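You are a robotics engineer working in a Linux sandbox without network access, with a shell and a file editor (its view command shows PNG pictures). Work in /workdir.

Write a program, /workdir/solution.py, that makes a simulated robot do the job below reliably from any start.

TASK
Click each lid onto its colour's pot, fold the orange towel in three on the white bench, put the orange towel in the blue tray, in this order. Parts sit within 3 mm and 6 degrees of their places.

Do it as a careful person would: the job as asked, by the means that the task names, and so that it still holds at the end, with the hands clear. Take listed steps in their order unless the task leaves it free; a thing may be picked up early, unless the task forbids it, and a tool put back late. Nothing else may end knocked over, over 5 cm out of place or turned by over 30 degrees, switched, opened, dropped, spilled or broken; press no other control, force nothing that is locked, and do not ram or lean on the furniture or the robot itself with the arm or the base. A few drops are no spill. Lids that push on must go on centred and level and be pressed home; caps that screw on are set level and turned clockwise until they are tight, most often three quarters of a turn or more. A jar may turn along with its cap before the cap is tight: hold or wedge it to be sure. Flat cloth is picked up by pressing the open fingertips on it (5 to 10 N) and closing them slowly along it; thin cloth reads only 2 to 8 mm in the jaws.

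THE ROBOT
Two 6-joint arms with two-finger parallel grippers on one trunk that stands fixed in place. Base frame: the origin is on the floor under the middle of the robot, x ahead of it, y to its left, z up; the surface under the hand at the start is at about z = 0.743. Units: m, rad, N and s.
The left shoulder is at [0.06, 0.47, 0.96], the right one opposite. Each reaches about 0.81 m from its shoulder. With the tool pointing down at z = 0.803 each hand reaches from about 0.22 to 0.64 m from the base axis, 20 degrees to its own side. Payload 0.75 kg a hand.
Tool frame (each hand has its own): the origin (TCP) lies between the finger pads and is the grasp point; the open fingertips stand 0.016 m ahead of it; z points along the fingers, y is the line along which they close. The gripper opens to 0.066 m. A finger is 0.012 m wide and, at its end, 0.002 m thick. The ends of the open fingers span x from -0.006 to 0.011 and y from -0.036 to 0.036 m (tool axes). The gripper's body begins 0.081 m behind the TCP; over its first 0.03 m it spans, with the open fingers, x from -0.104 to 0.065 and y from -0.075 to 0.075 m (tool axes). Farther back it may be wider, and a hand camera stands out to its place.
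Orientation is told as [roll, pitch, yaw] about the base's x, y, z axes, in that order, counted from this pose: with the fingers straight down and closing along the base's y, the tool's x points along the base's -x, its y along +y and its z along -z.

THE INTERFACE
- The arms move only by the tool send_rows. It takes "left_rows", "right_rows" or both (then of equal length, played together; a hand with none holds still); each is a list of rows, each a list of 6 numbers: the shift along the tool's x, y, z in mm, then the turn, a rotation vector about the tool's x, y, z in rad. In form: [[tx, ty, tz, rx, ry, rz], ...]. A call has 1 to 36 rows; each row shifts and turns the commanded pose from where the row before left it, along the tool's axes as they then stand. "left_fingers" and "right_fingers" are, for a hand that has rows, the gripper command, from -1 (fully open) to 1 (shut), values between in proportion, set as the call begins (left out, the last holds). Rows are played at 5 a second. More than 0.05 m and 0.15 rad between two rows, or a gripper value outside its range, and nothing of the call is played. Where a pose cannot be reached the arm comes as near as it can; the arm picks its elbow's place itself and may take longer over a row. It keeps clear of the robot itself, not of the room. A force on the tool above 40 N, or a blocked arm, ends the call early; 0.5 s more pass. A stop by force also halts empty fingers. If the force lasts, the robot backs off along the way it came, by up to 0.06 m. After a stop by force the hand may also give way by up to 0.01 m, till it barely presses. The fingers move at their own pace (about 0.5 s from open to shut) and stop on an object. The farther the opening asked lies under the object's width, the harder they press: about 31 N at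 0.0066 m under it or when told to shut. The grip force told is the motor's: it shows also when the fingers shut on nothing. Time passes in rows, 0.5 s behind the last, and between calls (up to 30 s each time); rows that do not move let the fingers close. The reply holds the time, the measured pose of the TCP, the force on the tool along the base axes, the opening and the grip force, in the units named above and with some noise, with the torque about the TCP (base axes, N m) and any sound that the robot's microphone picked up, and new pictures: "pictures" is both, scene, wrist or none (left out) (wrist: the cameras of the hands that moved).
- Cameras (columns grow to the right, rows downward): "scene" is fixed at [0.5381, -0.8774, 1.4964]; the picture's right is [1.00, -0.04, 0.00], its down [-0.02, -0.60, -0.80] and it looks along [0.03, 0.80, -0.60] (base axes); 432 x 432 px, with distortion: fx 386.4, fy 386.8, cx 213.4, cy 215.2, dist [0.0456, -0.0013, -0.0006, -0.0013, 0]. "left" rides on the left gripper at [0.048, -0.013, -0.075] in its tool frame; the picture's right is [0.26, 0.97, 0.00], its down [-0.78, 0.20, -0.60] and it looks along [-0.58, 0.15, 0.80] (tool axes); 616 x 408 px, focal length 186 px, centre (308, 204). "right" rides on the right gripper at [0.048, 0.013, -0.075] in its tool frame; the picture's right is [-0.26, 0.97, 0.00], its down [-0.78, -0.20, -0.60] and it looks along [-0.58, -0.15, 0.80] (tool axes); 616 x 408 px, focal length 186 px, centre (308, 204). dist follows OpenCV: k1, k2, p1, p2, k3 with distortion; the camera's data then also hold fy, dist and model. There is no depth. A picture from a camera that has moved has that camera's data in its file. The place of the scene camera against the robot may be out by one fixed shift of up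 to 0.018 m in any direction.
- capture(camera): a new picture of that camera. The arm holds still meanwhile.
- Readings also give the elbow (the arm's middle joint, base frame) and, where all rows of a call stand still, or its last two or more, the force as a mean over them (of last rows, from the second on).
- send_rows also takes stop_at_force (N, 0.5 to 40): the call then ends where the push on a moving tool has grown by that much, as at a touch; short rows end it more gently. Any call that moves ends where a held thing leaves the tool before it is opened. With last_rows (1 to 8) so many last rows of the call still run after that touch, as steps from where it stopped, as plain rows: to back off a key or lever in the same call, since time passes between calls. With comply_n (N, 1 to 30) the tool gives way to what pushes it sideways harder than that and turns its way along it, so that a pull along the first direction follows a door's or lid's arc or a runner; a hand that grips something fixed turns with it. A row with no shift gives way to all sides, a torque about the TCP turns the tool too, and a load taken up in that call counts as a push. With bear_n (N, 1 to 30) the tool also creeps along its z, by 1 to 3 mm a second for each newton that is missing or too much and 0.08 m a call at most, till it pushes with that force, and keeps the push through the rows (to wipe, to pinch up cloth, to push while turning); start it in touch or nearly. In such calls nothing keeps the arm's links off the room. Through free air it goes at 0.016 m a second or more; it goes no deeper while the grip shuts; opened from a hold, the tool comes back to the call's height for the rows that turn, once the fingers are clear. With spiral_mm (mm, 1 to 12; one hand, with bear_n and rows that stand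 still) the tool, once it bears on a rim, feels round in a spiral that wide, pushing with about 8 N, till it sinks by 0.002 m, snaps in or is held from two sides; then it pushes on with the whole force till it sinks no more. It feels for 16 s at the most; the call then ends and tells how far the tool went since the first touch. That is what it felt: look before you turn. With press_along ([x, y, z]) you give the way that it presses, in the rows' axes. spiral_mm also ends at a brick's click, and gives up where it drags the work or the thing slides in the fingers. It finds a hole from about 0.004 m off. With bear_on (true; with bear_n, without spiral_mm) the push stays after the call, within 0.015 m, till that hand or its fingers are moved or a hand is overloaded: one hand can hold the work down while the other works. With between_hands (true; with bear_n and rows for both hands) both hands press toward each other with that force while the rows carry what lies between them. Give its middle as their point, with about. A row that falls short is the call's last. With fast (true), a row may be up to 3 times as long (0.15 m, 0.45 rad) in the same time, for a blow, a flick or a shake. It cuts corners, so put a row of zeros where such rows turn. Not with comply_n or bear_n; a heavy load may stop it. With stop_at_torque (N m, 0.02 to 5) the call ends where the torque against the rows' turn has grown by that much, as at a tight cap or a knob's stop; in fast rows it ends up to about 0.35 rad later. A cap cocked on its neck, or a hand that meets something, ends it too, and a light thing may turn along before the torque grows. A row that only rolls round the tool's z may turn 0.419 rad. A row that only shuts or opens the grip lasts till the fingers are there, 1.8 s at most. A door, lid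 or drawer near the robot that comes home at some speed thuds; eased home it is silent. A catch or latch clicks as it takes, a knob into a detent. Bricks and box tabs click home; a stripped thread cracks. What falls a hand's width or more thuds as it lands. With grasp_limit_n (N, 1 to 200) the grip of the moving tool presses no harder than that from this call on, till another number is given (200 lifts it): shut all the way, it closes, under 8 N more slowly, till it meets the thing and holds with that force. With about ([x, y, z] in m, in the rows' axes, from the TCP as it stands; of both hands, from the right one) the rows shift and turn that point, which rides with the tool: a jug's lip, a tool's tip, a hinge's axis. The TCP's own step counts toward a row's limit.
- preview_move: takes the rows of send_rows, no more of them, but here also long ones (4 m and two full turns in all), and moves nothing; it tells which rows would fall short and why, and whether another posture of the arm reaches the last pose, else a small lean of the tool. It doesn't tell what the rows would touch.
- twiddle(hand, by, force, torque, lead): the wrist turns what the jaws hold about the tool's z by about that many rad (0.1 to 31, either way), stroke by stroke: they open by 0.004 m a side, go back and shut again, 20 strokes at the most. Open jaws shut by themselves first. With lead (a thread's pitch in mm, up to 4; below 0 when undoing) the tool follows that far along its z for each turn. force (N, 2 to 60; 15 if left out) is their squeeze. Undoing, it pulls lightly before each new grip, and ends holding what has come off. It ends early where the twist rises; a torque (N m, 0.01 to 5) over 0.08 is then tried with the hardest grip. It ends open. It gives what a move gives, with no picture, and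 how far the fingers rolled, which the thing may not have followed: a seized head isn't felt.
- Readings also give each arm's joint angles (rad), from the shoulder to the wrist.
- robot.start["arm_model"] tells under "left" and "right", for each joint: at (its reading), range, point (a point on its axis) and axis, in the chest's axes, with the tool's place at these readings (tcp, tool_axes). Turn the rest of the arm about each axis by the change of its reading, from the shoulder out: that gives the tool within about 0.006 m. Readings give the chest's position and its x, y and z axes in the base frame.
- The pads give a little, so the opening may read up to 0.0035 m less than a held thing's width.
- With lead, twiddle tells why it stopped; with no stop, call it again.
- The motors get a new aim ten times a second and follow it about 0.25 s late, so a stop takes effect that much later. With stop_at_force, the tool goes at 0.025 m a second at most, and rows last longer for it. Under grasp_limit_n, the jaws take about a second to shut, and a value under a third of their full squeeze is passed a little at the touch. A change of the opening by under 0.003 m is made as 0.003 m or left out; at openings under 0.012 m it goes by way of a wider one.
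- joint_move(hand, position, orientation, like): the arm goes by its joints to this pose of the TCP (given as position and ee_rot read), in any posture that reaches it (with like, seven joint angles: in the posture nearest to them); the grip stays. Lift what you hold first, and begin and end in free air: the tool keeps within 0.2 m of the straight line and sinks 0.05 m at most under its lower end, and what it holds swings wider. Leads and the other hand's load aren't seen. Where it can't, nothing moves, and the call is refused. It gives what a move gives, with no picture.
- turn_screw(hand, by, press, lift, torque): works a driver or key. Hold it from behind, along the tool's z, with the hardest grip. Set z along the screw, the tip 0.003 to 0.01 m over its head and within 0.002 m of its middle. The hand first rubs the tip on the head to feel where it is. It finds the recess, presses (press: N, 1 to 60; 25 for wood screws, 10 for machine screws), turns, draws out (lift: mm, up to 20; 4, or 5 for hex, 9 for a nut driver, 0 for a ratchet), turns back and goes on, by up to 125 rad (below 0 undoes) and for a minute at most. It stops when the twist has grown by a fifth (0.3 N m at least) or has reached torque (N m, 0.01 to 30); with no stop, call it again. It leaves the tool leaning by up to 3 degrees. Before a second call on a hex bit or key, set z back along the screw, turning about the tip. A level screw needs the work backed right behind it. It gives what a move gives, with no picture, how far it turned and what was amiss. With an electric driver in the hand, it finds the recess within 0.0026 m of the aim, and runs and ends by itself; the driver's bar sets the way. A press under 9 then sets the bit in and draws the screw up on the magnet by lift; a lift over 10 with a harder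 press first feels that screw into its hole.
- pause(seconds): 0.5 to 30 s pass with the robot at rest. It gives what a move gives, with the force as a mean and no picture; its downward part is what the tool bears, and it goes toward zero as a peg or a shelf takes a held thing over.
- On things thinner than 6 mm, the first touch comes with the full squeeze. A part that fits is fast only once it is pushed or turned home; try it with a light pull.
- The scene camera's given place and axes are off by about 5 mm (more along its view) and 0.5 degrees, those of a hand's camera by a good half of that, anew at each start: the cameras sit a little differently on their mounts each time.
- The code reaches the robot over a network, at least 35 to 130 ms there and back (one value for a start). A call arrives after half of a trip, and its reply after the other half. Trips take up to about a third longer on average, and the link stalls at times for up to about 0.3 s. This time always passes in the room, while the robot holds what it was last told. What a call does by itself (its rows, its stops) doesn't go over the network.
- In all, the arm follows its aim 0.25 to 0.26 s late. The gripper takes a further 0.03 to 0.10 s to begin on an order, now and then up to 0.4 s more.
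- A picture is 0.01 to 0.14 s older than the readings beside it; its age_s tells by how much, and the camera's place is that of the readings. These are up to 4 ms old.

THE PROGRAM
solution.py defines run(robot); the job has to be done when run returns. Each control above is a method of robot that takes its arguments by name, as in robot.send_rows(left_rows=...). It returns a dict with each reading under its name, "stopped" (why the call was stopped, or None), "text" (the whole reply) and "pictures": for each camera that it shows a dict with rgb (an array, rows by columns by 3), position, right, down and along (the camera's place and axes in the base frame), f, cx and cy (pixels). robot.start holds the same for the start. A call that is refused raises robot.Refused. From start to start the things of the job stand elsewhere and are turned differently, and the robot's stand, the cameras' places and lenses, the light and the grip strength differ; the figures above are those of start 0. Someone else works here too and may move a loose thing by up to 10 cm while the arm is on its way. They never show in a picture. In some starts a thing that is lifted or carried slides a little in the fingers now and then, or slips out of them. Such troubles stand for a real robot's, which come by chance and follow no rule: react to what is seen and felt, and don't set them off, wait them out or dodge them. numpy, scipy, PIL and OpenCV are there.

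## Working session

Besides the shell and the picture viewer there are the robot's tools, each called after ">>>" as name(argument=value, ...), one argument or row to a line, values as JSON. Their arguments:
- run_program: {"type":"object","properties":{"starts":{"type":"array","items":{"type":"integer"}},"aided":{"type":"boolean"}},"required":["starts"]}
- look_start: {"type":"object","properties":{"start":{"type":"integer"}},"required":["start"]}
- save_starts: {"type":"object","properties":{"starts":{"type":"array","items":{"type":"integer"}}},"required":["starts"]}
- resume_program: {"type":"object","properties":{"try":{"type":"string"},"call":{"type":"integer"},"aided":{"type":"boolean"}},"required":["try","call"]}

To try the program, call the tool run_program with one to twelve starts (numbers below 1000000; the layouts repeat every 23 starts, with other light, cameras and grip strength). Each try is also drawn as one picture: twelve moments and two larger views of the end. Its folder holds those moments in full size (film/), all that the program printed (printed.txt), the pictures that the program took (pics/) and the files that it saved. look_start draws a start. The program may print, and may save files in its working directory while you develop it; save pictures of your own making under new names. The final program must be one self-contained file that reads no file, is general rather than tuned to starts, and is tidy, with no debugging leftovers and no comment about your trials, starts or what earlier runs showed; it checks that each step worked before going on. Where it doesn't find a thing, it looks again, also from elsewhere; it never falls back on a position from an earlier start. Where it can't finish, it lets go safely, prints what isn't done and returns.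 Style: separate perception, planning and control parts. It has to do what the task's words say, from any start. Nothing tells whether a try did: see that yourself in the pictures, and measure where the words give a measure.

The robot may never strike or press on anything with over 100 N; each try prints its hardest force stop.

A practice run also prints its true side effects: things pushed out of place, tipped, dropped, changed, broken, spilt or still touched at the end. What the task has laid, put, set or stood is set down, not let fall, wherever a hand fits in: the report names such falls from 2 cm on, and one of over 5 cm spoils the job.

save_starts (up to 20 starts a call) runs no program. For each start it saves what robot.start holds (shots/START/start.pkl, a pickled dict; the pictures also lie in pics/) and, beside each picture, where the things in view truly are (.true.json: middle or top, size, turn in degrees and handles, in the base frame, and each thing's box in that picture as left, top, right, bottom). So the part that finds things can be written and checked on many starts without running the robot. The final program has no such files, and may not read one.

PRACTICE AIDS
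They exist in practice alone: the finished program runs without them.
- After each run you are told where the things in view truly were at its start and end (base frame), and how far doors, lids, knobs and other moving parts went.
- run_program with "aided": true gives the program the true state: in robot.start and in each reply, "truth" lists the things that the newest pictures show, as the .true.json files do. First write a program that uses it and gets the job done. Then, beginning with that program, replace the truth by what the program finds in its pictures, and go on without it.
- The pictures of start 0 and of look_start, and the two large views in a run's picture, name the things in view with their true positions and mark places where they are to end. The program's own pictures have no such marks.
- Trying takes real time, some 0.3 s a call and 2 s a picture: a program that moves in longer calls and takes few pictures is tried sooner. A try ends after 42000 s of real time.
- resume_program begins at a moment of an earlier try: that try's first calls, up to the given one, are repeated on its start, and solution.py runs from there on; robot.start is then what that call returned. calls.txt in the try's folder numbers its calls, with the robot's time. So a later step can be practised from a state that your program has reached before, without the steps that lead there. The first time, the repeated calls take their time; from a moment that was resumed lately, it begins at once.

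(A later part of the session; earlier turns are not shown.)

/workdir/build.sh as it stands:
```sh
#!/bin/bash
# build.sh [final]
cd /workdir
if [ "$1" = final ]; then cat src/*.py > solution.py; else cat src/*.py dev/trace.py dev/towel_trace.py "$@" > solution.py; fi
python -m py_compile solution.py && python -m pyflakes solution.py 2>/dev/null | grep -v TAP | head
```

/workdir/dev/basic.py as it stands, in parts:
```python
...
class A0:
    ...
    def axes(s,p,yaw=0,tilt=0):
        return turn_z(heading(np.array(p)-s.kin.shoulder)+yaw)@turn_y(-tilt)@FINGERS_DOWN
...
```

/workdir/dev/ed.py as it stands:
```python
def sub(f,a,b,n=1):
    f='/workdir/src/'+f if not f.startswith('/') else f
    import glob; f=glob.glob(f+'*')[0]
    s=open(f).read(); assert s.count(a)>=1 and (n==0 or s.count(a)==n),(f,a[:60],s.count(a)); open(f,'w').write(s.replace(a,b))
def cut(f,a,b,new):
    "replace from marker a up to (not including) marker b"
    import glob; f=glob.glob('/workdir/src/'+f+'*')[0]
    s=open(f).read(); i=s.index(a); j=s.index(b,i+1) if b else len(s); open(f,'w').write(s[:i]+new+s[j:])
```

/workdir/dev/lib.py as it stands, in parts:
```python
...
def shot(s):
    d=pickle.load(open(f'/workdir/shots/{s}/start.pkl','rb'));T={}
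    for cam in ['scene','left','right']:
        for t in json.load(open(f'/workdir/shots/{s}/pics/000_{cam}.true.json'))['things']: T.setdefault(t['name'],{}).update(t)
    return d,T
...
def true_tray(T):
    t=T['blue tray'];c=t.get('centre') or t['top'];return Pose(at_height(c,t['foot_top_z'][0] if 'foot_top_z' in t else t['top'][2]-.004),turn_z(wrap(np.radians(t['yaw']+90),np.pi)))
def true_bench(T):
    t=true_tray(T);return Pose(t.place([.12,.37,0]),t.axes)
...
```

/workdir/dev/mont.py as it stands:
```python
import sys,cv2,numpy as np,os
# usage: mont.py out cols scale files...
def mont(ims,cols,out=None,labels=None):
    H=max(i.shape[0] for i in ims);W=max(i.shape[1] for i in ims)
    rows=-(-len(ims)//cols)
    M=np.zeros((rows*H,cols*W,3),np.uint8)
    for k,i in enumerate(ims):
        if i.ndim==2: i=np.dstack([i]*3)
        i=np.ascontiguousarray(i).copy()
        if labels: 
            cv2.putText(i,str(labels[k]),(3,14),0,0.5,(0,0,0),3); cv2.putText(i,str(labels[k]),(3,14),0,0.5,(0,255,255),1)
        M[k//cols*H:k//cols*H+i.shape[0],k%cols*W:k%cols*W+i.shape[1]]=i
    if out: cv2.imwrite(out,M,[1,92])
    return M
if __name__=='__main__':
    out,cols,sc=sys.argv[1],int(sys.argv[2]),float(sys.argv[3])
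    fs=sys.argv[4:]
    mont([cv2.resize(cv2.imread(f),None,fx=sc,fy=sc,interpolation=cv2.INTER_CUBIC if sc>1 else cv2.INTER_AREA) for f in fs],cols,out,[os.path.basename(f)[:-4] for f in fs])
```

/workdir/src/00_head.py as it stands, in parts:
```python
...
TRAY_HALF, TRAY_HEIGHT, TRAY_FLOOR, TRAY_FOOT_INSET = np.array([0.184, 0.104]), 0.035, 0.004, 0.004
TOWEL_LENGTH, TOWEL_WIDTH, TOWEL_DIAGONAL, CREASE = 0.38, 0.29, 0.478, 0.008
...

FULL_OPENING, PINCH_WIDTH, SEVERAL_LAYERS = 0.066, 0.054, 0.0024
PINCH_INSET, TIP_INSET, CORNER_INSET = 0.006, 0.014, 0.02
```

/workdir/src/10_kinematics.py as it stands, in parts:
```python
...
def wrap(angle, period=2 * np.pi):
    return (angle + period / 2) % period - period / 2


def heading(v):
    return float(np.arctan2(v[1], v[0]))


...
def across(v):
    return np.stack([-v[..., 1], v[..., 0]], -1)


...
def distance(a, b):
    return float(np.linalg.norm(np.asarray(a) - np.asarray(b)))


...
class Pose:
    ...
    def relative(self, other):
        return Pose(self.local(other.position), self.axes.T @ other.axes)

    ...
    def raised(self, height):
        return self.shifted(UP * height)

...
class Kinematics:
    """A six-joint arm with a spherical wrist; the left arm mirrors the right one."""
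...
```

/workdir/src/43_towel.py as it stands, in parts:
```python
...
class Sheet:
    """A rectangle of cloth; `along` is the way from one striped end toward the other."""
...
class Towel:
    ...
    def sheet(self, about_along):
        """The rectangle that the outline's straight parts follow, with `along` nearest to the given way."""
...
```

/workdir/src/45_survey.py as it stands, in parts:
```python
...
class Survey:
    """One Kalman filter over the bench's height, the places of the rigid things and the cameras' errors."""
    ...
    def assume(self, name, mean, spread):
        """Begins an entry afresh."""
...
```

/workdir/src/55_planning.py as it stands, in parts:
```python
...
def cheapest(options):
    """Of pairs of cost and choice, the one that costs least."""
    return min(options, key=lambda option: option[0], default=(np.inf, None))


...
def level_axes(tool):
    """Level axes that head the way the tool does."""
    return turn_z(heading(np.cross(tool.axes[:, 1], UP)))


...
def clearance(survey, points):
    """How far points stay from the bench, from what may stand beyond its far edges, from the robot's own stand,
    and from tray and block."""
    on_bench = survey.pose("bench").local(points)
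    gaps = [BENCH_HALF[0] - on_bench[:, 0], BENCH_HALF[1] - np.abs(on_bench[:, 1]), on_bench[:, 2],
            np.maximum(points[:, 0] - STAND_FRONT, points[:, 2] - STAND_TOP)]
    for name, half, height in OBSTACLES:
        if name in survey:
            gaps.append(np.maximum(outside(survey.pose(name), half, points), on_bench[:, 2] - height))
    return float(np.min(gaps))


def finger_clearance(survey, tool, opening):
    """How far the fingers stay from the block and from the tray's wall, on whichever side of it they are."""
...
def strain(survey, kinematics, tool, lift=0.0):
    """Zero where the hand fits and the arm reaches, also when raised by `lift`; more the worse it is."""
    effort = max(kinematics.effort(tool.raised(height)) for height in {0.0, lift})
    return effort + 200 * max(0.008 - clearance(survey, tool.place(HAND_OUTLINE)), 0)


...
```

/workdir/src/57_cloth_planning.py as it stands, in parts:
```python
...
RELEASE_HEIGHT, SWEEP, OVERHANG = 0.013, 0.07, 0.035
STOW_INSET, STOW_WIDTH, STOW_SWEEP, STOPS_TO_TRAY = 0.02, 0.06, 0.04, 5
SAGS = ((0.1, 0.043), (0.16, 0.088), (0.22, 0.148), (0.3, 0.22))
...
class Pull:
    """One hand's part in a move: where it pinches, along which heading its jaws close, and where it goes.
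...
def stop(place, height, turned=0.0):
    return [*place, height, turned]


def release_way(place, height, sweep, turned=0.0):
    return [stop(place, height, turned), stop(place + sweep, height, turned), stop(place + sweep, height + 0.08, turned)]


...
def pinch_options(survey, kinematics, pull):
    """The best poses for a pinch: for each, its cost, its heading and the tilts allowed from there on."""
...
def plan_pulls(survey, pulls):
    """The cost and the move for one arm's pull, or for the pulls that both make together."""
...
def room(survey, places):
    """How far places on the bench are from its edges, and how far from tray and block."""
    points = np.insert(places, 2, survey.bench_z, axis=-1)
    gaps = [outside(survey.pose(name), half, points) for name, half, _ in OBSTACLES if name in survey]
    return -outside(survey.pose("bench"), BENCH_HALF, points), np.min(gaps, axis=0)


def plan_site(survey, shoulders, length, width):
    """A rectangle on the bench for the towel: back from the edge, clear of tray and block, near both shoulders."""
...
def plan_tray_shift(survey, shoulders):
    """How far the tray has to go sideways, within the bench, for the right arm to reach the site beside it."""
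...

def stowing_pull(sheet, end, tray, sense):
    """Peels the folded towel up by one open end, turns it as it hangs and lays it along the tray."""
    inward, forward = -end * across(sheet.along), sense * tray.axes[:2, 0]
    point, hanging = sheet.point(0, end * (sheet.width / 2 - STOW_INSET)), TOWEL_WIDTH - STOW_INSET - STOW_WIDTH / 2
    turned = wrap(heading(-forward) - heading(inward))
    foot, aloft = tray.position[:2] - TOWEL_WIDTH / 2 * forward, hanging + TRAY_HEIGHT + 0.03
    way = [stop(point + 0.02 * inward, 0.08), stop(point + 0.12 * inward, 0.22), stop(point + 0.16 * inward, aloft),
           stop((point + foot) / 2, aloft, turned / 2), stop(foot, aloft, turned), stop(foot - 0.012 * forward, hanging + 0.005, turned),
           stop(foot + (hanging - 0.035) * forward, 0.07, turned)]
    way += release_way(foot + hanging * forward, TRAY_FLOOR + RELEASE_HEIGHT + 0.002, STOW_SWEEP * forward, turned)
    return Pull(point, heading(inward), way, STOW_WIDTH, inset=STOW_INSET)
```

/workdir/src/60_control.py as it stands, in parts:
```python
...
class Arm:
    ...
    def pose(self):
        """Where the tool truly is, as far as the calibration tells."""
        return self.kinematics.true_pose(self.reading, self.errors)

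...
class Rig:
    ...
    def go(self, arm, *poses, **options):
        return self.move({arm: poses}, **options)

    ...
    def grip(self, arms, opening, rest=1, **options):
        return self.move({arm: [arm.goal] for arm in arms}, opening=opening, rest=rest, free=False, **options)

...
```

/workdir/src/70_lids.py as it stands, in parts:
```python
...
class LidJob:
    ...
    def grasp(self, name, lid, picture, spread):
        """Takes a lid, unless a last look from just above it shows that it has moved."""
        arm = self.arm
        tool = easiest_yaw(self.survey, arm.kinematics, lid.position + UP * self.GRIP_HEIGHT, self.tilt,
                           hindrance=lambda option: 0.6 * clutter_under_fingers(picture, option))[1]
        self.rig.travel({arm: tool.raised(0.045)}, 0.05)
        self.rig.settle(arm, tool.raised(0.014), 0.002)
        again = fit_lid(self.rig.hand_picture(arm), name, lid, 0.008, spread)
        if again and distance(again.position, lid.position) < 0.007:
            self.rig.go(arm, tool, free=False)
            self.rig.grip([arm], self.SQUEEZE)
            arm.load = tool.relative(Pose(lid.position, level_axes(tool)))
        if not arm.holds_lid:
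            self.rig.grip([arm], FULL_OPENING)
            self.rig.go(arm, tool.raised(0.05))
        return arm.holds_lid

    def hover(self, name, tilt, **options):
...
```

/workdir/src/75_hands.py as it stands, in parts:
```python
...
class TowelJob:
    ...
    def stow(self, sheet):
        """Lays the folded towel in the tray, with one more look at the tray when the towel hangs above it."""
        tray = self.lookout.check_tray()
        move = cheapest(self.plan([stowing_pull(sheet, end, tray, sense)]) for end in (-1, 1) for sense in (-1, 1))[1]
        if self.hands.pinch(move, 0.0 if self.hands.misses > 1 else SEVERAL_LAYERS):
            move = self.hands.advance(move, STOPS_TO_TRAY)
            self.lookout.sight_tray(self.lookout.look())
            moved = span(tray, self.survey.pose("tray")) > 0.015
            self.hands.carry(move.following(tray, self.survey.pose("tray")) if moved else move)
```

View /workdir/view/a.jpg

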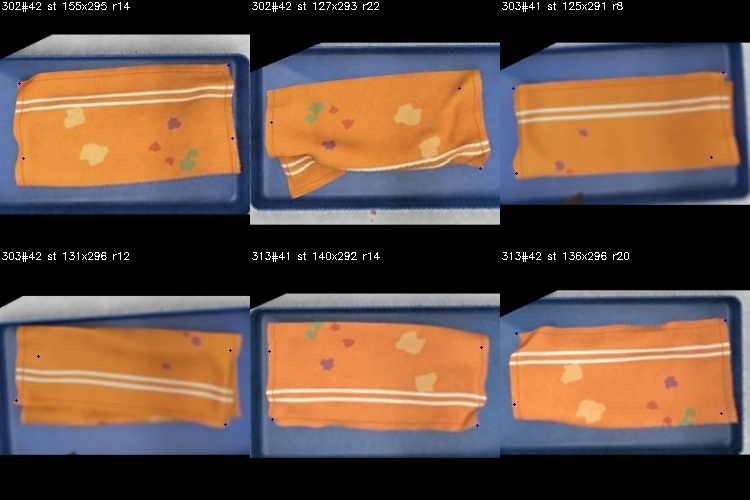

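```bash
cd /workdir/dev; grep -H 'SEE stow' ../runs/03[45]*/log.txt | sed -E "s/.*start([0-9]+).log.txt:(#[0-9]+).*'held': ([^ ]+).*'op': ([^ ]+).*folds 2 ([^ ]+ [^ ]+).*/\1\2 \3 \4 \5/" | paste - - - ; python - <<'E'
from ed import *
cut('57','def stowing_pull',None,'''def stowing_pull(sheet, end, tray):
    """Peels the folded towel up by one open end, turns it as it hangs and draws it into the tray.

    It comes in over the tray's far rim, which wipes the trailing end flat.
    """
    inward, forward = -end * across(sheet.along), -tray.axes[:2, 0]
    point, hanging = sheet.point(0, end * (sheet.width / 2 - STOW_INSET)), TOWEL_WIDTH - STOW_INSET - STOW_WIDTH / 2
    turned, aloft = wrap(heading(-forward) - heading(inward)), hanging + TRAY_HEIGHT + 0.03
    rim = tray.position[:2] - TRAY_HALF[0] * forward
    profile = [(-0.07, aloft), (-0.07, hanging + 0.015), (0.01, hanging), (0.12, 0.16), (0.24, 0.07)]
    way = [stop(point + ahead * inward, up) for ahead, up in ((0.02, 0.08), (0.12, 0.22), (0.16, aloft))]
    way += [stop((point + rim) / 2, aloft, turned / 2)] + [stop(rim + ahead * forward, up, turned) for ahead, up in profile]
    way += release_way(rim + (hanging + 0.054) * forward, TRAY_FLOOR + RELEASE_HEIGHT + 0.002, STOW_SWEEP * forward, turned)
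    return Pull(point, heading(inward), way, STOW_WIDTH, inset=STOW_INSET)


''')
sub('57','0.02, 0.06, 0.04, 5','0.02, 0.06, 0.025, 5')
sub('75','stowing_pull(sheet, end, tray, sense)]) for end in (-1, 1) for sense in (-1, 1))','stowing_pull(sheet, end, tray)]) for end in (-1, 1))')
sub('70','''        if again and distance(again.position, lid.position) < 0.007:
            self.rig.go(arm, tool, free=False)
            self.rig.grip([arm], self.SQUEEZE)
            arm.load = tool.relative(Pose(lid.position, level_axes(tool)))
        if not arm.holds_lid:
            self.rig.grip([arm], FULL_OPENING)
            self.rig.go(arm, tool.raised(0.05))
        return arm.holds_lid
''','''        if again and distance(again.position, lid.position) < 0.007:
            arm.load = tool.relative(Pose(lid.position, level_axes(tool)))
            if self.rig.go(arm, tool, free=False) and self.rig.grip([arm], self.SQUEEZE) and arm.holds_lid:
                return True
        self.rig.go(arm, tool.raised(0.003), opening=FULL_OPENING, rest=3, free=False)
        self.rig.go(arm, tool.raised(0.05), opening=FULL_OPENING)
        return False
''')
E
cat > t_stow.py <<'E'
from lib import *
class A:
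    def __init__(s,n,d): s.name=n;s.kinematics=Kinematics(1 if n=='left' else -1,d['arm_model'][n],d['chest position'])
for s in map(int,sys.argv[1:]):
    d,T=shot(s);arms=[A('right',d),A('left',d)];S=Survey();tr=true_tray(T);b=true_bench(T);S.mean[0]=tr.position[2]
    S.assume('tray',np.r_[tr.position[:2],heading(tr.axes[:,0])],[1]*3);S.assume('bench',np.r_[b.position[:2],heading(b.axes[:,0])],[1]*3)
    k=T['paint pot block'];S.assume('block',np.r_[k['centre'][:2],np.radians(k['yaw'])],[1]*3)
    sh=np.array([a.kinematics.shoulder[:2] for a in arms]);sft=plan_tray_shift(S,sh);S.mean[S.slots['tray'][:2]]+=sft*tr.axes[:2,1]
    site=plan_site(S,sh,TOWEL_LENGTH*2/3,TOWEL_WIDTH);sheet=Sheet(site.point(.063,0),site.along,.127,.29)
    c,(a,e,m)=cheapest((c,(a,e,m)) for a in arms for e in(-1,1) for c,m in [plan_pulls(S,{a:stowing_pull(sheet,e,S.pose('tray'))})])
    P=m.paths[a];print(s,S['tray'].round(2),'%.2f'%c,a.name[0],e,'tilt',[round(np.degrees(np.arccos(min(1,-p.axes[2,2])))) for p in P[:-2]],'tw',[round(np.degrees(np.arcsin(p.axes[2,0]))) for p in P[:-2]])
E
python t_stow.py 0 1 3 4 7 12 19 22 35 64 114 137 161 179 215
```

```text
300#338 [4.2], [4.0], 129x292 r17	301#218 [2.9], [2.7], 147x287 r29	301#317 [4.0], [3.9], 128x281 r13
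302#228 [2.6], [2.6], 154x279 r17	302#325 [2.9], [2.9], 156x270 r23	302#454 [3.5], [3.5], 119x287 r12
303#295 [3.0], [2.6], 121x289 r32	303#440 [3.6], [3.3], 135x286 r17	304#253 [11.5], [3.8], 143x283 r14
305#290 [4.1], [3.8], 127x281 r17	306#387 [4.0], [4.0], 140x291 r10	307#277 [7.4], [2.0], 78x78 r189
307#547 [3.6], [3.6], 123x288 r8	308#481 [3.5], [3.5], 133x279 r28	308#565 [3.8], [3.5], 121x291 r15
309#444 [5.9], [5.3], 142x269 r17	309#616 [4.6], [4.2], 139x287 r13	310#246 [4.2], [4.0], 128x284 r10
311#533 [4.3], [4.3], 127x294 r28	311#818 [4.3], [3.5], 135x297 r32	311#1360 [8.2], [8.6], 154x300 r74
311#1497 [8.2], [8.200000000000001], 123x291 r28	311#1709 [4.7], [4.3], 126x286 r24	312#239 [4.0], [3.2], 122x280 r11
312#445 [3.6], [3.2], 122x280 r16	313#237 [2.9], [2.7], 153x286 r32	313#346 [9.4], [3.6], 132x287 r14
0 [ 0.46 -0.22  0.02] 0.49 r -1 tilt [18, 24, 54, 66, 36, 54, 48, 30, 18, 18, 18] tw [-18, -20, -40, -45, -15, 5, 4, 4, -18, -18, -18]
1 [ 0.49 -0.29  0.03] 0.23 r -1 tilt [12, 12, 36, 54, 30, 54, 48, 30, 12, 12, 12] tw [-12, -9, -24, -33, -10, 11, 10, 7, -12, -12, -12]
3 [ 0.45 -0.31 -0.02] 0.17 r -1 tilt [0, 0, 30, 48, 18, 42, 36, 18, 0, 0, 0] tw [0, 0, -19, -27, -5, 9, 8, 5, 0, 0, 0]
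4 [ 0.45 -0.33 -0.07] 0.17 r -1 tilt [0, 0, 30, 48, 18, 42, 36, 18, 0, 0, 0] tw [0, 0, -19, -27, -5, 10, 9, 5, 0, 0, 0]
7 [ 0.44 -0.34 -0.12] 0.17 r -1 tilt [0, 0, 24, 42, 18, 36, 30, 12, 0, 0, 0] tw [0, 0, -15, -23, -5, 9, 8, 4, 0, 0, 0]
12 [ 0.51 -0.38 -0.09] 0.21 r -1 tilt [12, 18, 42, 60, 30, 54, 54, 30, 12, 12, 12] tw [-12, -14, -28, -35, -10, 8, 8, 6, -12, -12, -12]
19 [ 0.45 -0.26 -0.09] 0.27 r -1 tilt [12, 12, 42, 60, 30, 48, 42, 18, 12, 12, 12] tw [-12, -8, -23, -29, -5, 15, 14, 7, -12, -12, -12]
22 [ 0.44 -0.12  0.03] 7.43 r -1 tilt [30, 36, 66, 78, 42, 54, 54, 30, 30, 30, 30] tw [-30, -33, -55, -60, -22, -2, -2, 0, -30, -30, -30]
35 [ 0.43 -0.19 -0.09] 5.98 r -1 tilt [30, 24, 54, 72, 30, 42, 36, 18, 30, 30, 30] tw [-30, -14, -24, -28, -1, 18, 16, 9, -30, -30, -30]Traceback (most recent call last):
  File "/workdir/dev/t_stow.py", line 5, in <module>
    d,T=shot(s);arms=[A('right',d),A('left',d)];S=Survey();tr=true_tray(T);b=true_bench(T);S.mean[0]=tr.position[2]
        ~~~~^^^
  File "/workdir/dev/lib.py", line 7, in shot
    d=pickle.load(open(f'/workdir/shots/{s}/start.pkl','rb'));T={}
                  ~~~~^^^^^^^^^^^^^^^^^^^^^^^^^^^^^^^^^^^^^^
FileNotFoundError: [Errno 2] No such file or directory: '/workdir/shots/64/start.pkl'
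```

```bash
cd /workdir/dev && python - <<'E'
from ed import *
sub('57','((0.02, 0.08), (0.12, 0.22), (0.16, aloft))','((0.02, 0.08), (0.05, 0.2), (0.02, aloft))')
sub('57','Peels the folded towel up by','Lifts the folded towel by')
sub('00','0.054, 0.0024','0.054, 0.0031')
sub('75','0.0 if self.hands.misses > 1 else SEVERAL_LAYERS','SEVERAL_LAYERS - 0.0004 * self.hands.misses')
E
python t_stow.py 0 3 12 19 22 35 114 137 161 179 215
```

```text
0 [ 0.46 -0.22  0.02] 0.49 r -1 tilt [18, 24, 36, 42, 36, 54, 48, 30, 18, 18, 18] tw [-18, -20, -29, -34, -15, 5, 4, 4, -18, -18, -18]
3 [ 0.45 -0.31 -0.02] 0.17 r -1 tilt [0, 0, 18, 24, 18, 42, 36, 18, 0, 0, 0] tw [0, 0, -13, -17, -5, 9, 8, 5, 0, 0, 0]
12 [ 0.51 -0.38 -0.09] 0.21 r -1 tilt [12, 18, 30, 36, 30, 54, 54, 30, 12, 12, 12] tw [-12, -14, -22, -27, -10, 8, 8, 6, -12, -12, -12]
19 [ 0.45 -0.26 -0.09] 0.27 r -1 tilt [12, 12, 30, 36, 30, 48, 42, 18, 12, 12, 12] tw [-12, -8, -18, -23, -5, 15, 14, 7, -12, -12, -12]
22 [ 0.44 -0.12  0.03] 7.43 r -1 tilt [30, 36, 48, 54, 42, 54, 54, 30, 30, 30, 30] tw [-30, -33, -43, -49, -22, -2, -2, 0, -30, -30, -30]
35 [ 0.43 -0.19 -0.09] 5.98 r -1 tilt [30, 24, 36, 42, 30, 42, 36, 18, 30, 30, 30] tw [-30, -14, -19, -23, -1, 18, 16, 9, -30, -30, -30]
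114 [ 0.5  -0.17  0.03] 6.66 r -1 tilt [30, 30, 42, 48, 48, 66, 60, 36, 6, 30, 30] tw [-30, -26, -34, -40, -19, 6, 6, 6, 1, -30, -30]
137 [ 0.44 -0.12  0.03] 7.45 r -1 tilt [36, 36, 48, 48, 42, 54, 48, 30, 36, 36, 36] tw [-36, -36, -43, -44, -22, -2, -2, 0, -36, -36, -36]
161 [ 0.46 -0.19  0.02] 5.97 r -1 tilt [24, 24, 42, 42, 36, 54, 48, 24, 24, 24, 24] tw [-24, -20, -33, -34, -14, 6, 6, 4, -24, -24, -24]
179 [ 0.46 -0.3  -0.1 ] 0.17 r -1 tilt [6, 12, 24, 30, 24, 42, 42, 18, 6, 6, 6] tw [-6, -8, -16, -20, -5, 12, 12, 6, -6, -6, -6]
215 [ 0.45 -0.32 -0.03] 0.16 r -1 tilt [0, 0, 12, 18, 18, 42, 36, 18, 0, 0, 0] tw [0, 0, -9, -13, -5, 10, 9, 5, 0, 0, 0]
```

```bash
cd /workdir/dev && cat >> t_stow.py <<'E'
    pl=m.pulls[a];print('   ',pl.point.round(2),'gap %.3f'%room(S,sheet.point(0,-.145)[None])[1][0],'yaw',round(np.degrees(heading(level_axes(P[0])[:,0]))),'strain',[round(strain(S,a.kinematics,p),1) for p in P],'fc',[round(1000*finger_clearance(S,p,.066)) for p in P])
    print('   ',[(round(c,1),round(np.degrees(wrap(y))),round(np.degrees(np.arccos(-t.axes[2,2])))) for c,y,_,t in pinch_options(S,a.kinematics,pl)[::3]])
E
python t_stow.py 22 35 161 | sed 's/np.float64//g'
```

```text
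22 [ 0.44 -0.12  0.03] 7.43 r -1 tilt [30, 36, 48, 54, 42, 54, 54, 30, 30, 30, 30] tw [-30, -33, -43, -49, -22, -2, -2, 0, -30, -30, -30]
    [0.47 0.06] gap 0.062 yaw 32 strain [0, 0, 0, 0, 0, (12.7), (12.2), (9.4), (3.7), 0, 0, 0, 0] fc [11, 53, 153, 257, 250, 242, 192, 187, 123, 55, 12, -3, 62]
    [((0.4), 17, 42), ((0.9), 32, 30), ((1.9), 47, 30), ((3.4), 62, 30), ((3.4), 2, 42), ((5.2), 77, 30), ((9.9), 92, 36)]
35 [ 0.43 -0.19 -0.09] 5.98 r -1 tilt [30, 24, 36, 42, 30, 42, 36, 18, 30, 30, 30] tw [-30, -14, -19, -23, -1, 18, 16, 9, -30, -30, -30]
    [0.47 0.  ] gap 0.077 yaw -5 strain [0, 0, 0, 0, 0, (10.9), (10.0), 7.0, (0.4), 0, 0, 0, 0] fc [39, 62, 147, 250, 252, 248, 200, 195, 123, 64, 18, -1, 62]
    [((0.1), -5, 30), ((0.3), 10, 24), ((0.9), 25, 18), ((1.9), 40, 18), ((3.3), 55, 18), ((4.1), -20, 36), ((5.2), 70, 18)]
161 [ 0.46 -0.19  0.02] 5.97 r -1 tilt [24, 24, 42, 42, 36, 54, 48, 24, 24, 24, 24] tw [-24, -20, -33, -34, -14, 6, 6, 4, -24, -24, -24]
    [0.49 0.02] gap 0.077 yaw 16 strain [0, 0, 0, 0, 0, 11.0, (10.5), (8.2), (0.2), 0, 0, 0, 0] fc [28, 64, 150, 255, 250, 241, 194, 191, 124, 63, 15, -1, 63]
    [((0.2), 1, 42), ((0.3), 16, 24), ((0.9), 31, 24), ((1.9), 46, 24), ((3.4), 61, 24), ((5.0), -14, 42), ((5.2), 76, 24)]
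```

```bash
cd /workdir/dev && python - <<'E'
from ed import *
sub('55','BENCH_HALF[1] - np.abs(on_bench[:, 1])','BENCH_HALF[1] - on_bench[:, 1]')
E
python t_stow.py 22 35 114 137 161 0 | sed 's/np.float64//g' | grep -v '^    \[((' 
```

```text
22 [ 0.44 -0.12  0.03] 1.37 r -1 tilt [30, 36, 48, 54, 42, 60, 60, 36, 6, 30, 30] tw [-30, -33, -43, -49, -22, -2, -2, 0, 1, -30, -30]
    [0.47 0.06] gap 0.062 yaw 32 strain [0, 0, 0, 0, 0, (0.0), (0.0), 0, 0, 0, 0, 0, 0] fc [11, 53, 153, 257, 250, 240, 190, 184, 121, 55, 12, 4, 62]
35 [ 0.43 -0.19 -0.09] 0.67 r -1 tilt [24, 24, 36, 42, 30, 48, 42, 24, 24, 24, 24] tw [-24, -18, -26, -31, -9, 9, 8, 6, -24, -24, -24]
    [0.47 0.  ] gap 0.077 yaw 10 strain [0, 0, 0, 0, 0, 0, 0, 0, 0, 0, 0, 0, 0] fc [28, 63, 150, 253, 253, 244, 196, 191, 124, 63, 15, 3, 63]
114 [ 0.5  -0.17  0.03] 1.05 r -1 tilt [30, 30, 42, 48, 48, 66, 66, 42, 12, 30, 30] tw [-30, -26, -34, -40, -19, 6, 6, 6, 3, -30, -30]
    [0.52 0.01] gap 0.057 yaw 17 strain [0, 0, 0, 0, 0, (0.2), (0.1), 0, 0, 0, 0, 0, 0] fc [12, 50, 151, 255, 246, 238, 188, 181, 118, 60, 12, 3, 62]
137 [ 0.44 -0.12  0.03] 1.52 r -1 tilt [36, 36, 48, 48, 42, 60, 54, 36, 6, 36, 36] tw [-36, -36, -43, -44, -22, -2, -2, 0, 1, -36, -36]
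    [0.47 0.06] gap 0.062 yaw 32 strain [0, 0, 0, 0, 0, 0, 0, 0, 0, 0, 0, 0, 0] fc [8, 57, 153, 258, 250, 240, 192, 184, 121, 53, 8, 4, 62]
161 [ 0.46 -0.19  0.02] 0.85 r -1 tilt [24, 24, 42, 42, 36, 54, 54, 30, 0, 24, 24] tw [-24, -20, -33, -34, -14, 6, 6, 5, 0, -24, -24]
    [0.49 0.02] gap 0.077 yaw 16 strain [0, 0, 0, 0, 0, 0, 0, 0, 0, 0, 0, 0, 0] fc [28, 64, 150, 255, 250, 241, 191, 187, 125, 63, 15, 3, 63]
0 [ 0.46 -0.22  0.02] 0.49 r -1 tilt [18, 24, 36, 42, 36, 54, 48, 30, 18, 18, 18] tw [-18, -20, -29, -34, -15, 5, 4, 4, -18, -18, -18]
    [ 0.49 -0.01] gap 0.081 yaw 16 strain [0, 0, 0, 0, 0, 0, 0, 0, 0, 0, 0, 0, 0] fc [34, 66, 152, 256, 251, 241, 194, 187, 124, 65, 17, 3, 63]
```

```bash
cd /workdir && ./build.sh; ls -la runs/03[45]*/data.pkl; df -h /workdir | tail -1
```

```text
/dev/vda        252G   11G   71G  13% /ls: cannot access 'runs/03[45]*/data.pkl': No such file or directory
```

>>> run_program(
  starts=[311,314,315,316,317,318,319,320,321,322,323,324],
  aided=true,
)

```text
start 311: the program ran to its end; ended at 1329 s after 625 calls; force stops 0; side effects: none; picture: runs/047_start311/film.png
truly, at the start (base frame, m): paint pot block middle [0.519, 0.706, 0.767], turned 12.0 degrees; purple pot lid middle [0.352, 0.524, 0.748], turned 35.0 degrees; green pot lid middle [0.341, 0.741, 0.748], turned 65.0 degrees; yellow pot lid middle [0.325, 0.323, 0.748], turned 119.0 degrees; red pot lid middle [0.558, 0.488, 0.748], turned 166.0 degrees; blue pot lid middle [0.353, 0.649, 0.748], turned 90.0 degrees; orange towel middle [0.518, 0.229, 0.761], its own corners [[0.456, 0.29, 0.741], [0.542, 0.314, 0.769], [0.594, 0.198, 0.741], [0.46, 0.13, 0.764]], 23% lying open; white bench top [0.588, 0.286, 0.74], turned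 -95.0 degrees; blue tray top [0.438, -0.072, 0.744], turned -95.0 degrees; blue tray middle [0.438, -0.072, 0.758], turned -95.0 degrees
truly, at the end (base frame, m): paint pot block middle [0.52, 0.707, 0.767], turned 11.0 degrees; purple pot lid middle [0.456, 0.75, 0.789], turned 60.0 degrees; green pot lid middle [0.563, 0.771, 0.789], turned 53.0 degrees; yellow pot lid middle [0.477, 0.642, 0.789], turned -175.0 degrees; red pot lid middle [0.585, 0.664, 0.789], turned -177.0 degrees; blue pot lid middle [0.52, 0.707, 0.789], turned 84.0 degrees; orange towel middle [0.45, -0.056, 0.75], its own corners [[0.598, 0.005, 0.75], [0.325, -0.045, 0.747], [0.3, -0.111, 0.745], [0.581, -0.107, 0.764]], 33% lying open; white bench top [0.588, 0.286, 0.74], turned -95.0 degrees; blue tray top [0.439, -0.064, 0.744], turned -94.0 degrees; yellow t-shirt middle [0.423, -0.808, 0.742], its own corners (two of the hem, then the upper outer ends) [[0.206, -0.623, 0.742], [0.179, -0.955, 0.743], [0.517, -1.069, 0.743], [0.558, -0.566, 0.743]], the middle of its top edge [0.625, -0.824, 0.742], 100% lying open

start 314: the program ran to its end; ended at 655 s after 351 calls; force stops 0; side effects: none; picture: runs/047_start314/film.png
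truly, at the start (base frame, m): paint pot block middle [0.652, 0.396, 0.772], turned -88.0 degrees; purple pot lid middle [0.553, 0.233, 0.753], turned 43.0 degrees; green pot lid middle [0.516, 0.5, 0.753], turned -170.0 degrees; yellow pot lid middle [0.607, 0.145, 0.753], turned -163.0 degrees; red pot lid middle [0.407, 0.154, 0.753], turned 180.0 degrees; blue pot lid middle [0.364, 0.59, 0.753], turned -126.0 degrees; orange towel middle [0.466, -0.014, 0.765], its own corners [[0.37, 0.037, 0.759], [0.531, 0.054, 0.746], [0.546, -0.014, 0.746], [0.401, -0.138, 0.748]], 28% lying open; white bench top [0.587, 0.017, 0.745], turned -95.0 degrees; blue tray top [0.432, -0.339, 0.749], turned -95.0 degrees; blue tray middle [0.432, -0.339, 0.763], turned -95.0 degrees
truly, at the end (base frame, m): paint pot block middle [0.66, 0.394, 0.772], turned -86.0 degrees; purple pot lid middle [0.712, 0.453, 0.794], turned 68.0 degrees; green pot lid middle [0.719, 0.343, 0.794], turned 129.0 degrees; yellow pot lid middle [0.602, 0.445, 0.794], turned -132.0 degrees; red pot lid middle [0.609, 0.336, 0.794], turned -151.0 degrees; blue pot lid middle [0.66, 0.394, 0.794], turned 149.0 degrees; orange towel middle [0.424, -0.329, 0.752], its own corners [[0.57, -0.272, 0.756], [0.284, -0.284, 0.752], [0.282, -0.398, 0.766], [0.555, -0.388, 0.771]], 37% lying open; white bench top [0.587, 0.017, 0.745], turned -95.0 degrees; blue tray top [0.432, -0.339, 0.749], turned -95.0 degrees; blue tray middle [0.432, -0.339, 0.763], turned -95.0 degrees

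start 315: the program ran to its end; ended at 932 s after 480 calls; force stops 0; side effects: none; picture: runs/047_start315/film.png
truly, at the start (base frame, m): paint pot block middle [0.665, 0.34, 0.772], turned 72.0 degrees; purple pot lid middle [0.447, 0.333, 0.753], turned -172.0 degrees; green pot lid middle [0.376, 0.488, 0.753], turned -89.0 degrees; yellow pot lid middle [0.305, 0.178, 0.753], turned -7.0 degrees; red pot lid middle [0.439, 0.205, 0.753], turned 40.0 degrees; blue pot lid middle [0.461, 0.461, 0.753], turned 88.0 degrees; orange towel middle [0.433, 0.044, 0.764], its own corners [[0.346, 0.049, 0.746], [0.46, 0.143, 0.746], [0.52, 0.077, 0.746], [0.426, -0.099, 0.748]], 29% lying open; white bench top [0.584, 0.079, 0.745], turned -92.0 degrees; blue tray top [0.453, -0.287, 0.749], turned -92.0 degrees; blue tray middle [0.453, -0.287, 0.763], turned -92.0 degrees
truly, at the end (base frame, m): paint pot block middle [0.645, 0.345, 0.772], turned 75.0 degrees; purple pot lid middle [0.578, 0.305, 0.794], turned -170.0 degrees; green pot lid middle [0.606, 0.412, 0.794], turned -95.0 degrees; yellow pot lid middle [0.684, 0.278, 0.794], turned 75.0 degrees; red pot lid middle [0.712, 0.384, 0.794], turned 94.0 degrees; blue pot lid middle [0.645, 0.345, 0.794], turned 80.0 degrees; orange towel middle [0.454, -0.278, 0.755], its own corners [[0.31, -0.345, 0.75], [0.59, -0.344, 0.753], [0.594, -0.248, 0.753], [0.312, -0.26, 0.755]], 34% lying open; white bench top [0.584, 0.079, 0.745], turned -92.0 degrees; blue tray top [0.453, -0.287, 0.749], turned -92.0 degrees; blue tray middle [0.453, -0.287, 0.763], turned -92.0 degrees

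start 316: the program ran to its end; ended at 1102 s after 550 calls; force stops 0; side effects: none; picture: runs/047_start316/film.png
truly, at the start (base frame, m): paint pot block middle [0.634, 0.457, 0.77], turned -110.0 degrees; purple pot lid middle [0.487, 0.587, 0.751], turned -149.0 degrees; green pot lid middle [0.352, 0.141, 0.751], turned 144.0 degrees; yellow pot lid middle [0.555, 0.301, 0.751], turned -118.0 degrees; red pot lid middle [0.316, 0.473, 0.751], turned 7.0 degrees; blue pot lid middle [0.383, 0.362, 0.751], turned -23.0 degrees; orange towel middle [0.468, 0.051, 0.761], its own corners [[0.375, 0.087, 0.744], [0.514, 0.142, 0.744], [0.546, 0.079, 0.744], [0.403, -0.088, 0.746]], 29% lying open; white bench top [0.582, 0.085, 0.743], turned -95.0 degrees; blue tray top [0.431, -0.273, 0.747], turned -95.0 degrees; blue tray middle [0.431, -0.273, 0.761], turned -95.0 degrees
truly, at the end (base frame, m): paint pot block middle [0.639, 0.457, 0.77], turned -110.0 degrees; purple pot lid middle [0.709, 0.49, 0.793], turned 101.0 degrees; green pot lid middle [0.672, 0.386, 0.793], turned -176.0 degrees; yellow pot lid middle [0.606, 0.527, 0.793], turned -93.0 degrees; red pot lid middle [0.569, 0.424, 0.793], turned -1.0 degrees; blue pot lid middle [0.639, 0.457, 0.793], turned -5.0 degrees; orange towel middle [0.425, -0.278, 0.753], its own corners [[0.281, -0.229, 0.755], [0.567, -0.252, 0.75], [0.548, -0.362, 0.751], [0.286, -0.324, 0.756]], 34% lying open; white bench top [0.582, 0.085, 0.743], turned -95.0 degrees; blue tray top [0.431, -0.273, 0.747], turned -95.0 degrees; blue tray middle [0.431, -0.273, 0.761], turned -95.0 degrees

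start 317: the program ran to its end; ended at 568 s after 308 calls; force stops 0; side effects: none; picture: runs/047_start317/film.png
truly, at the start (base frame, m): paint pot block middle [0.67, 0.473, 0.776], turned -179.0 degrees; purple pot lid middle [0.464, 0.325, 0.757], turned 98.0 degrees; green pot lid middle [0.66, 0.164, 0.757], turned 22.0 degrees; yellow pot lid middle [0.459, 0.241, 0.757], turned -47.0 degrees; red pot lid middle [0.321, 0.252, 0.757], turned 161.0 degrees; blue pot lid middle [0.419, 0.451, 0.757], turned 166.0 degrees; orange towel middle [0.569, 0.027, 0.769], its own corners [[0.481, 0.084, 0.751], [0.629, 0.106, 0.75], [0.648, 0.029, 0.75], [0.503, -0.103, 0.751]], 28% lying open; white bench top [0.617, 0.052, 0.749], turned -96.0 degrees; blue tray top [0.46, -0.304, 0.753], turned -96.0 degrees; blue tray middle [0.46, -0.304, 0.766], turned -96.0 degrees
truly, at the end (base frame, m): paint pot block middle [0.67, 0.473, 0.776], turned -179.0 degrees; purple pot lid middle [0.726, 0.419, 0.798], turned 157.0 degrees; green pot lid middle [0.616, 0.417, 0.798], turned 18.0 degrees; yellow pot lid middle [0.724, 0.529, 0.798], turned 34.0 degrees; red pot lid middle [0.614, 0.527, 0.798], turned -150.0 degrees; blue pot lid middle [0.67, 0.473, 0.798], turned -175.0 degrees; orange towel middle [0.459, -0.315, 0.759], its own corners [[0.337, -0.26, 0.769], [0.597, -0.289, 0.756], [0.581, -0.418, 0.754], [0.309, -0.341, 0.771]], 36% lying open; white bench top [0.617, 0.052, 0.749], turned -96.0 degrees; blue tray top [0.46, -0.304, 0.753], turned -96.0 degrees; blue tray middle [0.46, -0.304, 0.766], turned -96.0 degrees

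start 318: the program ran to its end; ended at 718 s after 399 calls; force stops 0; side effects: none; picture: runs/047_start318/film.png
truly, at the start (base frame, m): paint pot block middle [0.711, 0.432, 0.774], turned 78.0 degrees; purple pot lid middle [0.555, 0.588, 0.755], turned 20.0 degrees; green pot lid middle [0.557, 0.281, 0.755], turned -137.0 degrees; yellow pot lid middle [0.386, 0.393, 0.755], turned -159.0 degrees; red pot lid middle [0.376, 0.521, 0.755], turned 114.0 degrees; blue pot lid middle [0.466, 0.223, 0.755], turned -5.0 degrees; orange towel middle [0.536, 0.088, 0.767], its own corners [[0.435, 0.112, 0.751], [0.56, 0.201, 0.748], [0.63, 0.112, 0.748], [0.525, -0.069, 0.748]], 32% lying open; white bench top [0.603, 0.093, 0.747], turned -95.0 degrees; blue tray top [0.451, -0.265, 0.751], turned -95.0 degrees; blue tray middle [0.451, -0.265, 0.765], turned -95.0 degrees
truly, at the end (base frame, m): paint pot block middle [0.706, 0.431, 0.774], turned 70.0 degrees; purple pot lid middle [0.635, 0.398, 0.796], turned -10.0 degrees; green pot lid middle [0.673, 0.502, 0.796], turned -126.0 degrees; yellow pot lid middle [0.739, 0.361, 0.796], turned -112.0 degrees; red pot lid middle [0.776, 0.464, 0.796], turned 149.0 degrees; blue pot lid middle [0.706, 0.431, 0.796], turned 45.0 degrees; orange towel middle [0.447, -0.27, 0.758], its own corners [[0.303, -0.216, 0.755], [0.576, -0.24, 0.754], [0.584, -0.346, 0.768], [0.303, -0.304, 0.778]], 33% lying open; white bench top [0.603, 0.093, 0.747], turned -95.0 degrees; blue tray top [0.451, -0.265, 0.751], turned -95.0 degrees; blue tray middle [0.451, -0.265, 0.765], turned -95.0 degrees

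start 319: the program ran to its end; ended at 904 s after 467 calls; force stops 0; side effects: none; picture: runs/047_start319/film.png
truly, at the start (base frame, m): paint pot block middle [0.645, 0.388, 0.759], turned -6.0 degrees; purple pot lid middle [0.294, 0.403, 0.74], turned -120.0 degrees; green pot lid middle [0.351, 0.296, 0.74], turned -63.0 degrees; yellow pot lid middle [0.286, 0.191, 0.74], turned 69.0 degrees; red pot lid middle [0.497, 0.164, 0.74], turned 40.0 degrees; blue pot lid middle [0.448, 0.502, 0.74], turned -178.0 degrees; orange towel middle [0.409, 0.006, 0.75], its own corners [[0.313, 0.03, 0.732], [0.443, 0.102, 0.732], [0.494, 0.029, 0.732], [0.366, -0.137, 0.734]], 29% lying open; white bench top [0.568, 0.061, 0.732], turned -91.0 degrees; blue tray top [0.444, -0.307, 0.736], turned -91.0 degrees; blue tray middle [0.444, -0.307, 0.749], turned -91.0 degrees
truly, at the end (base frame, m): paint pot block middle [0.646, 0.388, 0.759], turned -6.0 degrees; purple pot lid middle [0.597, 0.448, 0.781], turned -106.0 degrees; green pot lid middle [0.706, 0.436, 0.781], turned 22.0 degrees; yellow pot lid middle [0.585, 0.339, 0.781], turned 117.0 degrees; red pot lid middle [0.694, 0.327, 0.781], turned 64.0 degrees; blue pot lid middle [0.646, 0.388, 0.781], turned 171.0 degrees; orange towel middle [0.451, -0.309, 0.739], its own corners [[0.596, -0.25, 0.742], [0.31, -0.267, 0.738], [0.301, -0.377, 0.739], [0.577, -0.363, 0.736]], 37% lying open; white bench top [0.568, 0.061, 0.732], turned -91.0 degrees; blue tray top [0.444, -0.307, 0.736], turned -91.0 degrees; blue tray middle [0.444, -0.307, 0.749], turned -91.0 degrees

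start 320: the program ran to its end; ended at 890 s after 431 calls; force stops 1, the hardest at 40 N; side effects: none; picture: runs/047_start320/film.png
truly, at the start (base frame, m): paint pot block middle [0.472, 0.354, 0.771], turned 14.0 degrees; purple pot lid middle [0.289, 0.206, 0.752], turned 35.0 degrees; green pot lid middle [0.395, 0.54, 0.752], turned 0.0 degrees; yellow pot lid middle [0.332, 0.079, 0.752], turned 151.0 degrees; red pot lid middle [0.556, 0.105, 0.752], turned 86.0 degrees; blue pot lid middle [0.303, 0.348, 0.752], turned -86.0 degrees; orange towel middle [0.484, 0.031, 0.762], its own corners [[0.389, 0.053, 0.745], [0.529, 0.119, 0.745], [0.569, 0.04, 0.745], [0.459, -0.105, 0.749]], 28% lying open; white bench top [0.581, 0.003, 0.744], turned -93.0 degrees; blue tray top [0.442, -0.36, 0.748], turned -93.0 degrees; blue tray middle [0.442, -0.36, 0.762], turned -93.0 degrees
truly, at the end (base frame, m): paint pot block middle [0.472, 0.355, 0.771], turned 14.0 degrees; purple pot lid middle [0.406, 0.395, 0.793], turned 72.0 degrees; green pot lid middle [0.512, 0.421, 0.793], turned -33.0 degrees; yellow pot lid middle [0.432, 0.288, 0.793], turned 179.0 degrees; red pot lid middle [0.539, 0.315, 0.793], turned 107.0 degrees; blue pot lid middle [0.472, 0.355, 0.793], turned -74.0 degrees; orange towel middle [0.444, -0.358, 0.753], its own corners [[0.594, -0.313, 0.75], [0.327, -0.34, 0.763], [0.287, -0.409, 0.756], [0.572, -0.415, 0.756]], 36% lying open; white bench top [0.581, 0.003, 0.744], turned -93.0 degrees; blue tray top [0.442, -0.36, 0.748], turned -93.0 degrees; blue tray middle [0.442, -0.36, 0.762], turned -93.0 degrees

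start 321: the program ran to its end; ended at 4196 s after 1919 calls; force stops 1, the hardest at 40 N; side effects: none; picture: runs/047_start321/film.png
truly, at the start (base frame, m): paint pot block middle [0.526, 0.763, 0.773], turned 160.0 degrees; purple pot lid middle [0.262, 0.604, 0.754], turned -96.0 degrees; green pot lid middle [0.304, 0.9, 0.754], turned 125.0 degrees; yellow pot lid middle [0.334, 0.625, 0.754], turned -86.0 degrees; red pot lid middle [0.533, 0.561, 0.754], turned 170.0 degrees; blue pot lid middle [0.327, 0.807, 0.754], turned -20.0 degrees; orange towel middle [0.497, 0.308, 0.766], its own corners [[0.411, 0.38, 0.747], [0.558, 0.379, 0.747], [0.567, 0.301, 0.747], [0.437, 0.186, 0.747]], 26% lying open; white bench top [0.547, 0.371, 0.746], turned -88.0 degrees; blue tray top [0.44, -0.002, 0.75], turned -88.0 degrees; blue tray middle [0.44, -0.002, 0.764], turned -88.0 degrees
truly, at the end (base frame, m): paint pot block middle [0.528, 0.764, 0.773], turned 160.0 degrees; purple pot lid middle [0.561, 0.694, 0.795], turned -105.0 degrees; green pot lid middle [0.458, 0.732, 0.795], turned 40.0 degrees; yellow pot lid middle [0.599, 0.797, 0.795], turned -22.0 degrees; red pot lid middle [0.496, 0.835, 0.795], turned -161.0 degrees; blue pot lid middle [0.528, 0.764, 0.795], turned -40.0 degrees; orange towel middle [0.453, -0.015, 0.757], its own corners [[0.602, -0.061, 0.761], [0.327, -0.062, 0.775], [0.315, 0.008, 0.753], [0.543, 0.041, 0.752]], 33% lying open; white bench top [0.547, 0.371, 0.746], turned -88.0 degrees; blue tray top [0.448, -0.011, 0.75], turned -89.0 degrees; yellow t-shirt middle [0.51, -0.734, 0.748], its own corners (two of the hem, then the upper outer ends) [[0.273, -0.576, 0.748], [0.284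, -0.909, 0.749], [0.633, -0.983, 0.749], [0.617, -0.478, 0.749]], the middle of its top edge [0.713, -0.728, 0.748], 100% lying open

start 322: the program ran to its end; ended at 1446 s after 670 calls; force stops 0; side effects: none; picture: runs/047_start322/film.png
truly, at the start (base frame, m): paint pot block middle [0.593, 0.523, 0.765], turned -75.0 degrees; purple pot lid middle [0.416, 0.462, 0.746], turned -50.0 degrees; green pot lid middle [0.327, 0.465, 0.746], turned -26.0 degrees; yellow pot lid middle [0.294, 0.317, 0.746], turned -70.0 degrees; red pot lid middle [0.44, 0.262, 0.746], turned -49.0 degrees; blue pot lid middle [0.326, 0.645, 0.746], turned -100.0 degrees; orange towel middle [0.41, 0.078, 0.759], its own corners [[0.346, 0.13, 0.739], [0.428, 0.164, 0.765], [0.502, 0.103, 0.739], [0.349, -0.019, 0.739]], 22% lying open; white bench top [0.574, 0.157, 0.738], turned -89.0 degrees; blue tray top [0.46, -0.215, 0.742], turned -89.0 degrees; blue tray middle [0.46, -0.215, 0.756], turned -89.0 degrees
truly, at the end (base frame, m): paint pot block middle [0.593, 0.523, 0.765], turned -75.0 degrees; purple pot lid middle [0.632, 0.591, 0.788], turned -38.0 degrees; green pot lid middle [0.661, 0.484, 0.788], turned 6.0 degrees; yellow pot lid middle [0.526, 0.561, 0.788], turned -26.0 degrees; red pot lid middle [0.555, 0.455, 0.788], turned -24.0 degrees; blue pot lid middle [0.593, 0.523, 0.788], turned -126.0 degrees; orange towel middle [0.475, -0.212, 0.751], its own corners [[0.631, -0.25, 0.755], [0.37, -0.294, 0.755], [0.34, -0.212, 0.76], [0.555, -0.197, 0.745]], 34% lying open; white bench top [0.574, 0.157, 0.738], turned -89.0 degrees; blue tray top [0.461, -0.217, 0.742], turned -89.0 degrees; blue tray middle [0.461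, -0.217, 0.756], turned -89.0 degrees

start 323: the program ran to its end; ended at 414 s after 264 calls; force stops 0; side effects: none; picture: runs/047_start323/film.png
truly, at the start (base frame, m): paint pot block middle [0.583, 0.497, 0.77], turned 120.0 degrees; purple pot lid middle [0.535, 0.299, 0.751], turned -33.0 degrees; green pot lid middle [0.413, 0.479, 0.751], turned 127.0 degrees; yellow pot lid middle [0.374, 0.105, 0.751], turned 80.0 degrees; red pot lid middle [0.375, 0.264, 0.751], turned 160.0 degrees; blue pot lid middle [0.318, 0.378, 0.751], turned 107.0 degrees; orange towel middle [0.507, 0.033, 0.763], its own corners [[0.406, 0.058, 0.743], [0.479, 0.111, 0.77], [0.579, 0.072, 0.743], [0.485, -0.117, 0.744]], 25% lying open; white bench top [0.602, 0.08, 0.743], turned -88.0 degrees; blue tray top [0.494, -0.294, 0.747], turned -88.0 degrees
truly, at the end (base frame, m): paint pot block middle [0.584, 0.497, 0.77], turned 119.0 degrees; purple pot lid middle [0.563, 0.422, 0.792], turned -21.0 degrees; green pot lid middle [0.509, 0.518, 0.792], turned 133.0 degrees; yellow pot lid middle [0.659, 0.477, 0.792], turned 129.0 degrees; red pot lid middle [0.605, 0.572, 0.792], turned -158.0 degrees; blue pot lid middle [0.584, 0.497, 0.792], turned 128.0 degrees; orange towel middle [0.497, -0.3, 0.753], its own corners [[0.358, -0.252, 0.756], [0.636, -0.261, 0.752], [0.641, -0.367, 0.749], [0.364, -0.365, 0.747]], 33% lying open; white bench top [0.602, 0.08, 0.743], turned -88.0 degrees; blue tray top [0.494, -0.294, 0.747], turned -88.0 degrees; blue tray middle [0.494, -0.294, 0.76], turned -88.0 degrees

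start 324: the program ran to its end; ended at 886 s after 436 calls; force stops 0; side effects: none; picture: runs/047_start324/film.png
truly, at the start (base frame, m): paint pot block middle [0.54, 0.273, 0.764], turned -91.0 degrees; purple pot lid middle [0.508, 0.126, 0.745], turned -103.0 degrees; green pot lid middle [0.362, 0.265, 0.745], turned 30.0 degrees; yellow pot lid middle [0.417, 0.475, 0.745], turned 159.0 degrees; red pot lid middle [0.33, 0.155, 0.745], turned 84.0 degrees; blue pot lid middle [0.35, 0.382, 0.745], turned 164.0 degrees; orange towel middle [0.487, -0.022, 0.754], its own corners [[0.399, 0.019, 0.738], [0.537, 0.068, 0.738], [0.558, 0.0, 0.738], [0.423, -0.143, 0.739]], 27% lying open; white bench top [0.572, 0.022, 0.738], turned -94.0 degrees; blue tray top [0.426, -0.339, 0.741], turned -94.0 degrees; blue tray middle [0.426, -0.339, 0.755], turned -94.0 degrees
truly, at the end (base frame, m): paint pot block middle [0.547, 0.272, 0.764], turned -92.0 degrees; purple pot lid middle [0.605, 0.324, 0.787], turned -80.0 degrees; green pot lid middle [0.6, 0.214, 0.787], turned 38.0 degrees; yellow pot lid middle [0.495, 0.329, 0.787], turned 136.0 degrees; red pot lid middle [0.49, 0.219, 0.787], turned 100.0 degrees; blue pot lid middle [0.547, 0.272, 0.787], turned 156.0 degrees; orange towel middle [0.431, -0.338, 0.747], its own corners [[0.289, -0.392, 0.754], [0.556, -0.376, 0.771], [0.575, -0.283, 0.748], [0.296, -0.291, 0.748]], 34% lying open; white bench top [0.572, 0.022, 0.738], turned -94.0 degrees; blue tray top [0.426, -0.339, 0.741], turned -94.0 degrees; blue tray middle [0.426, -0.339, 0.755], turned -94.0 degrees
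```

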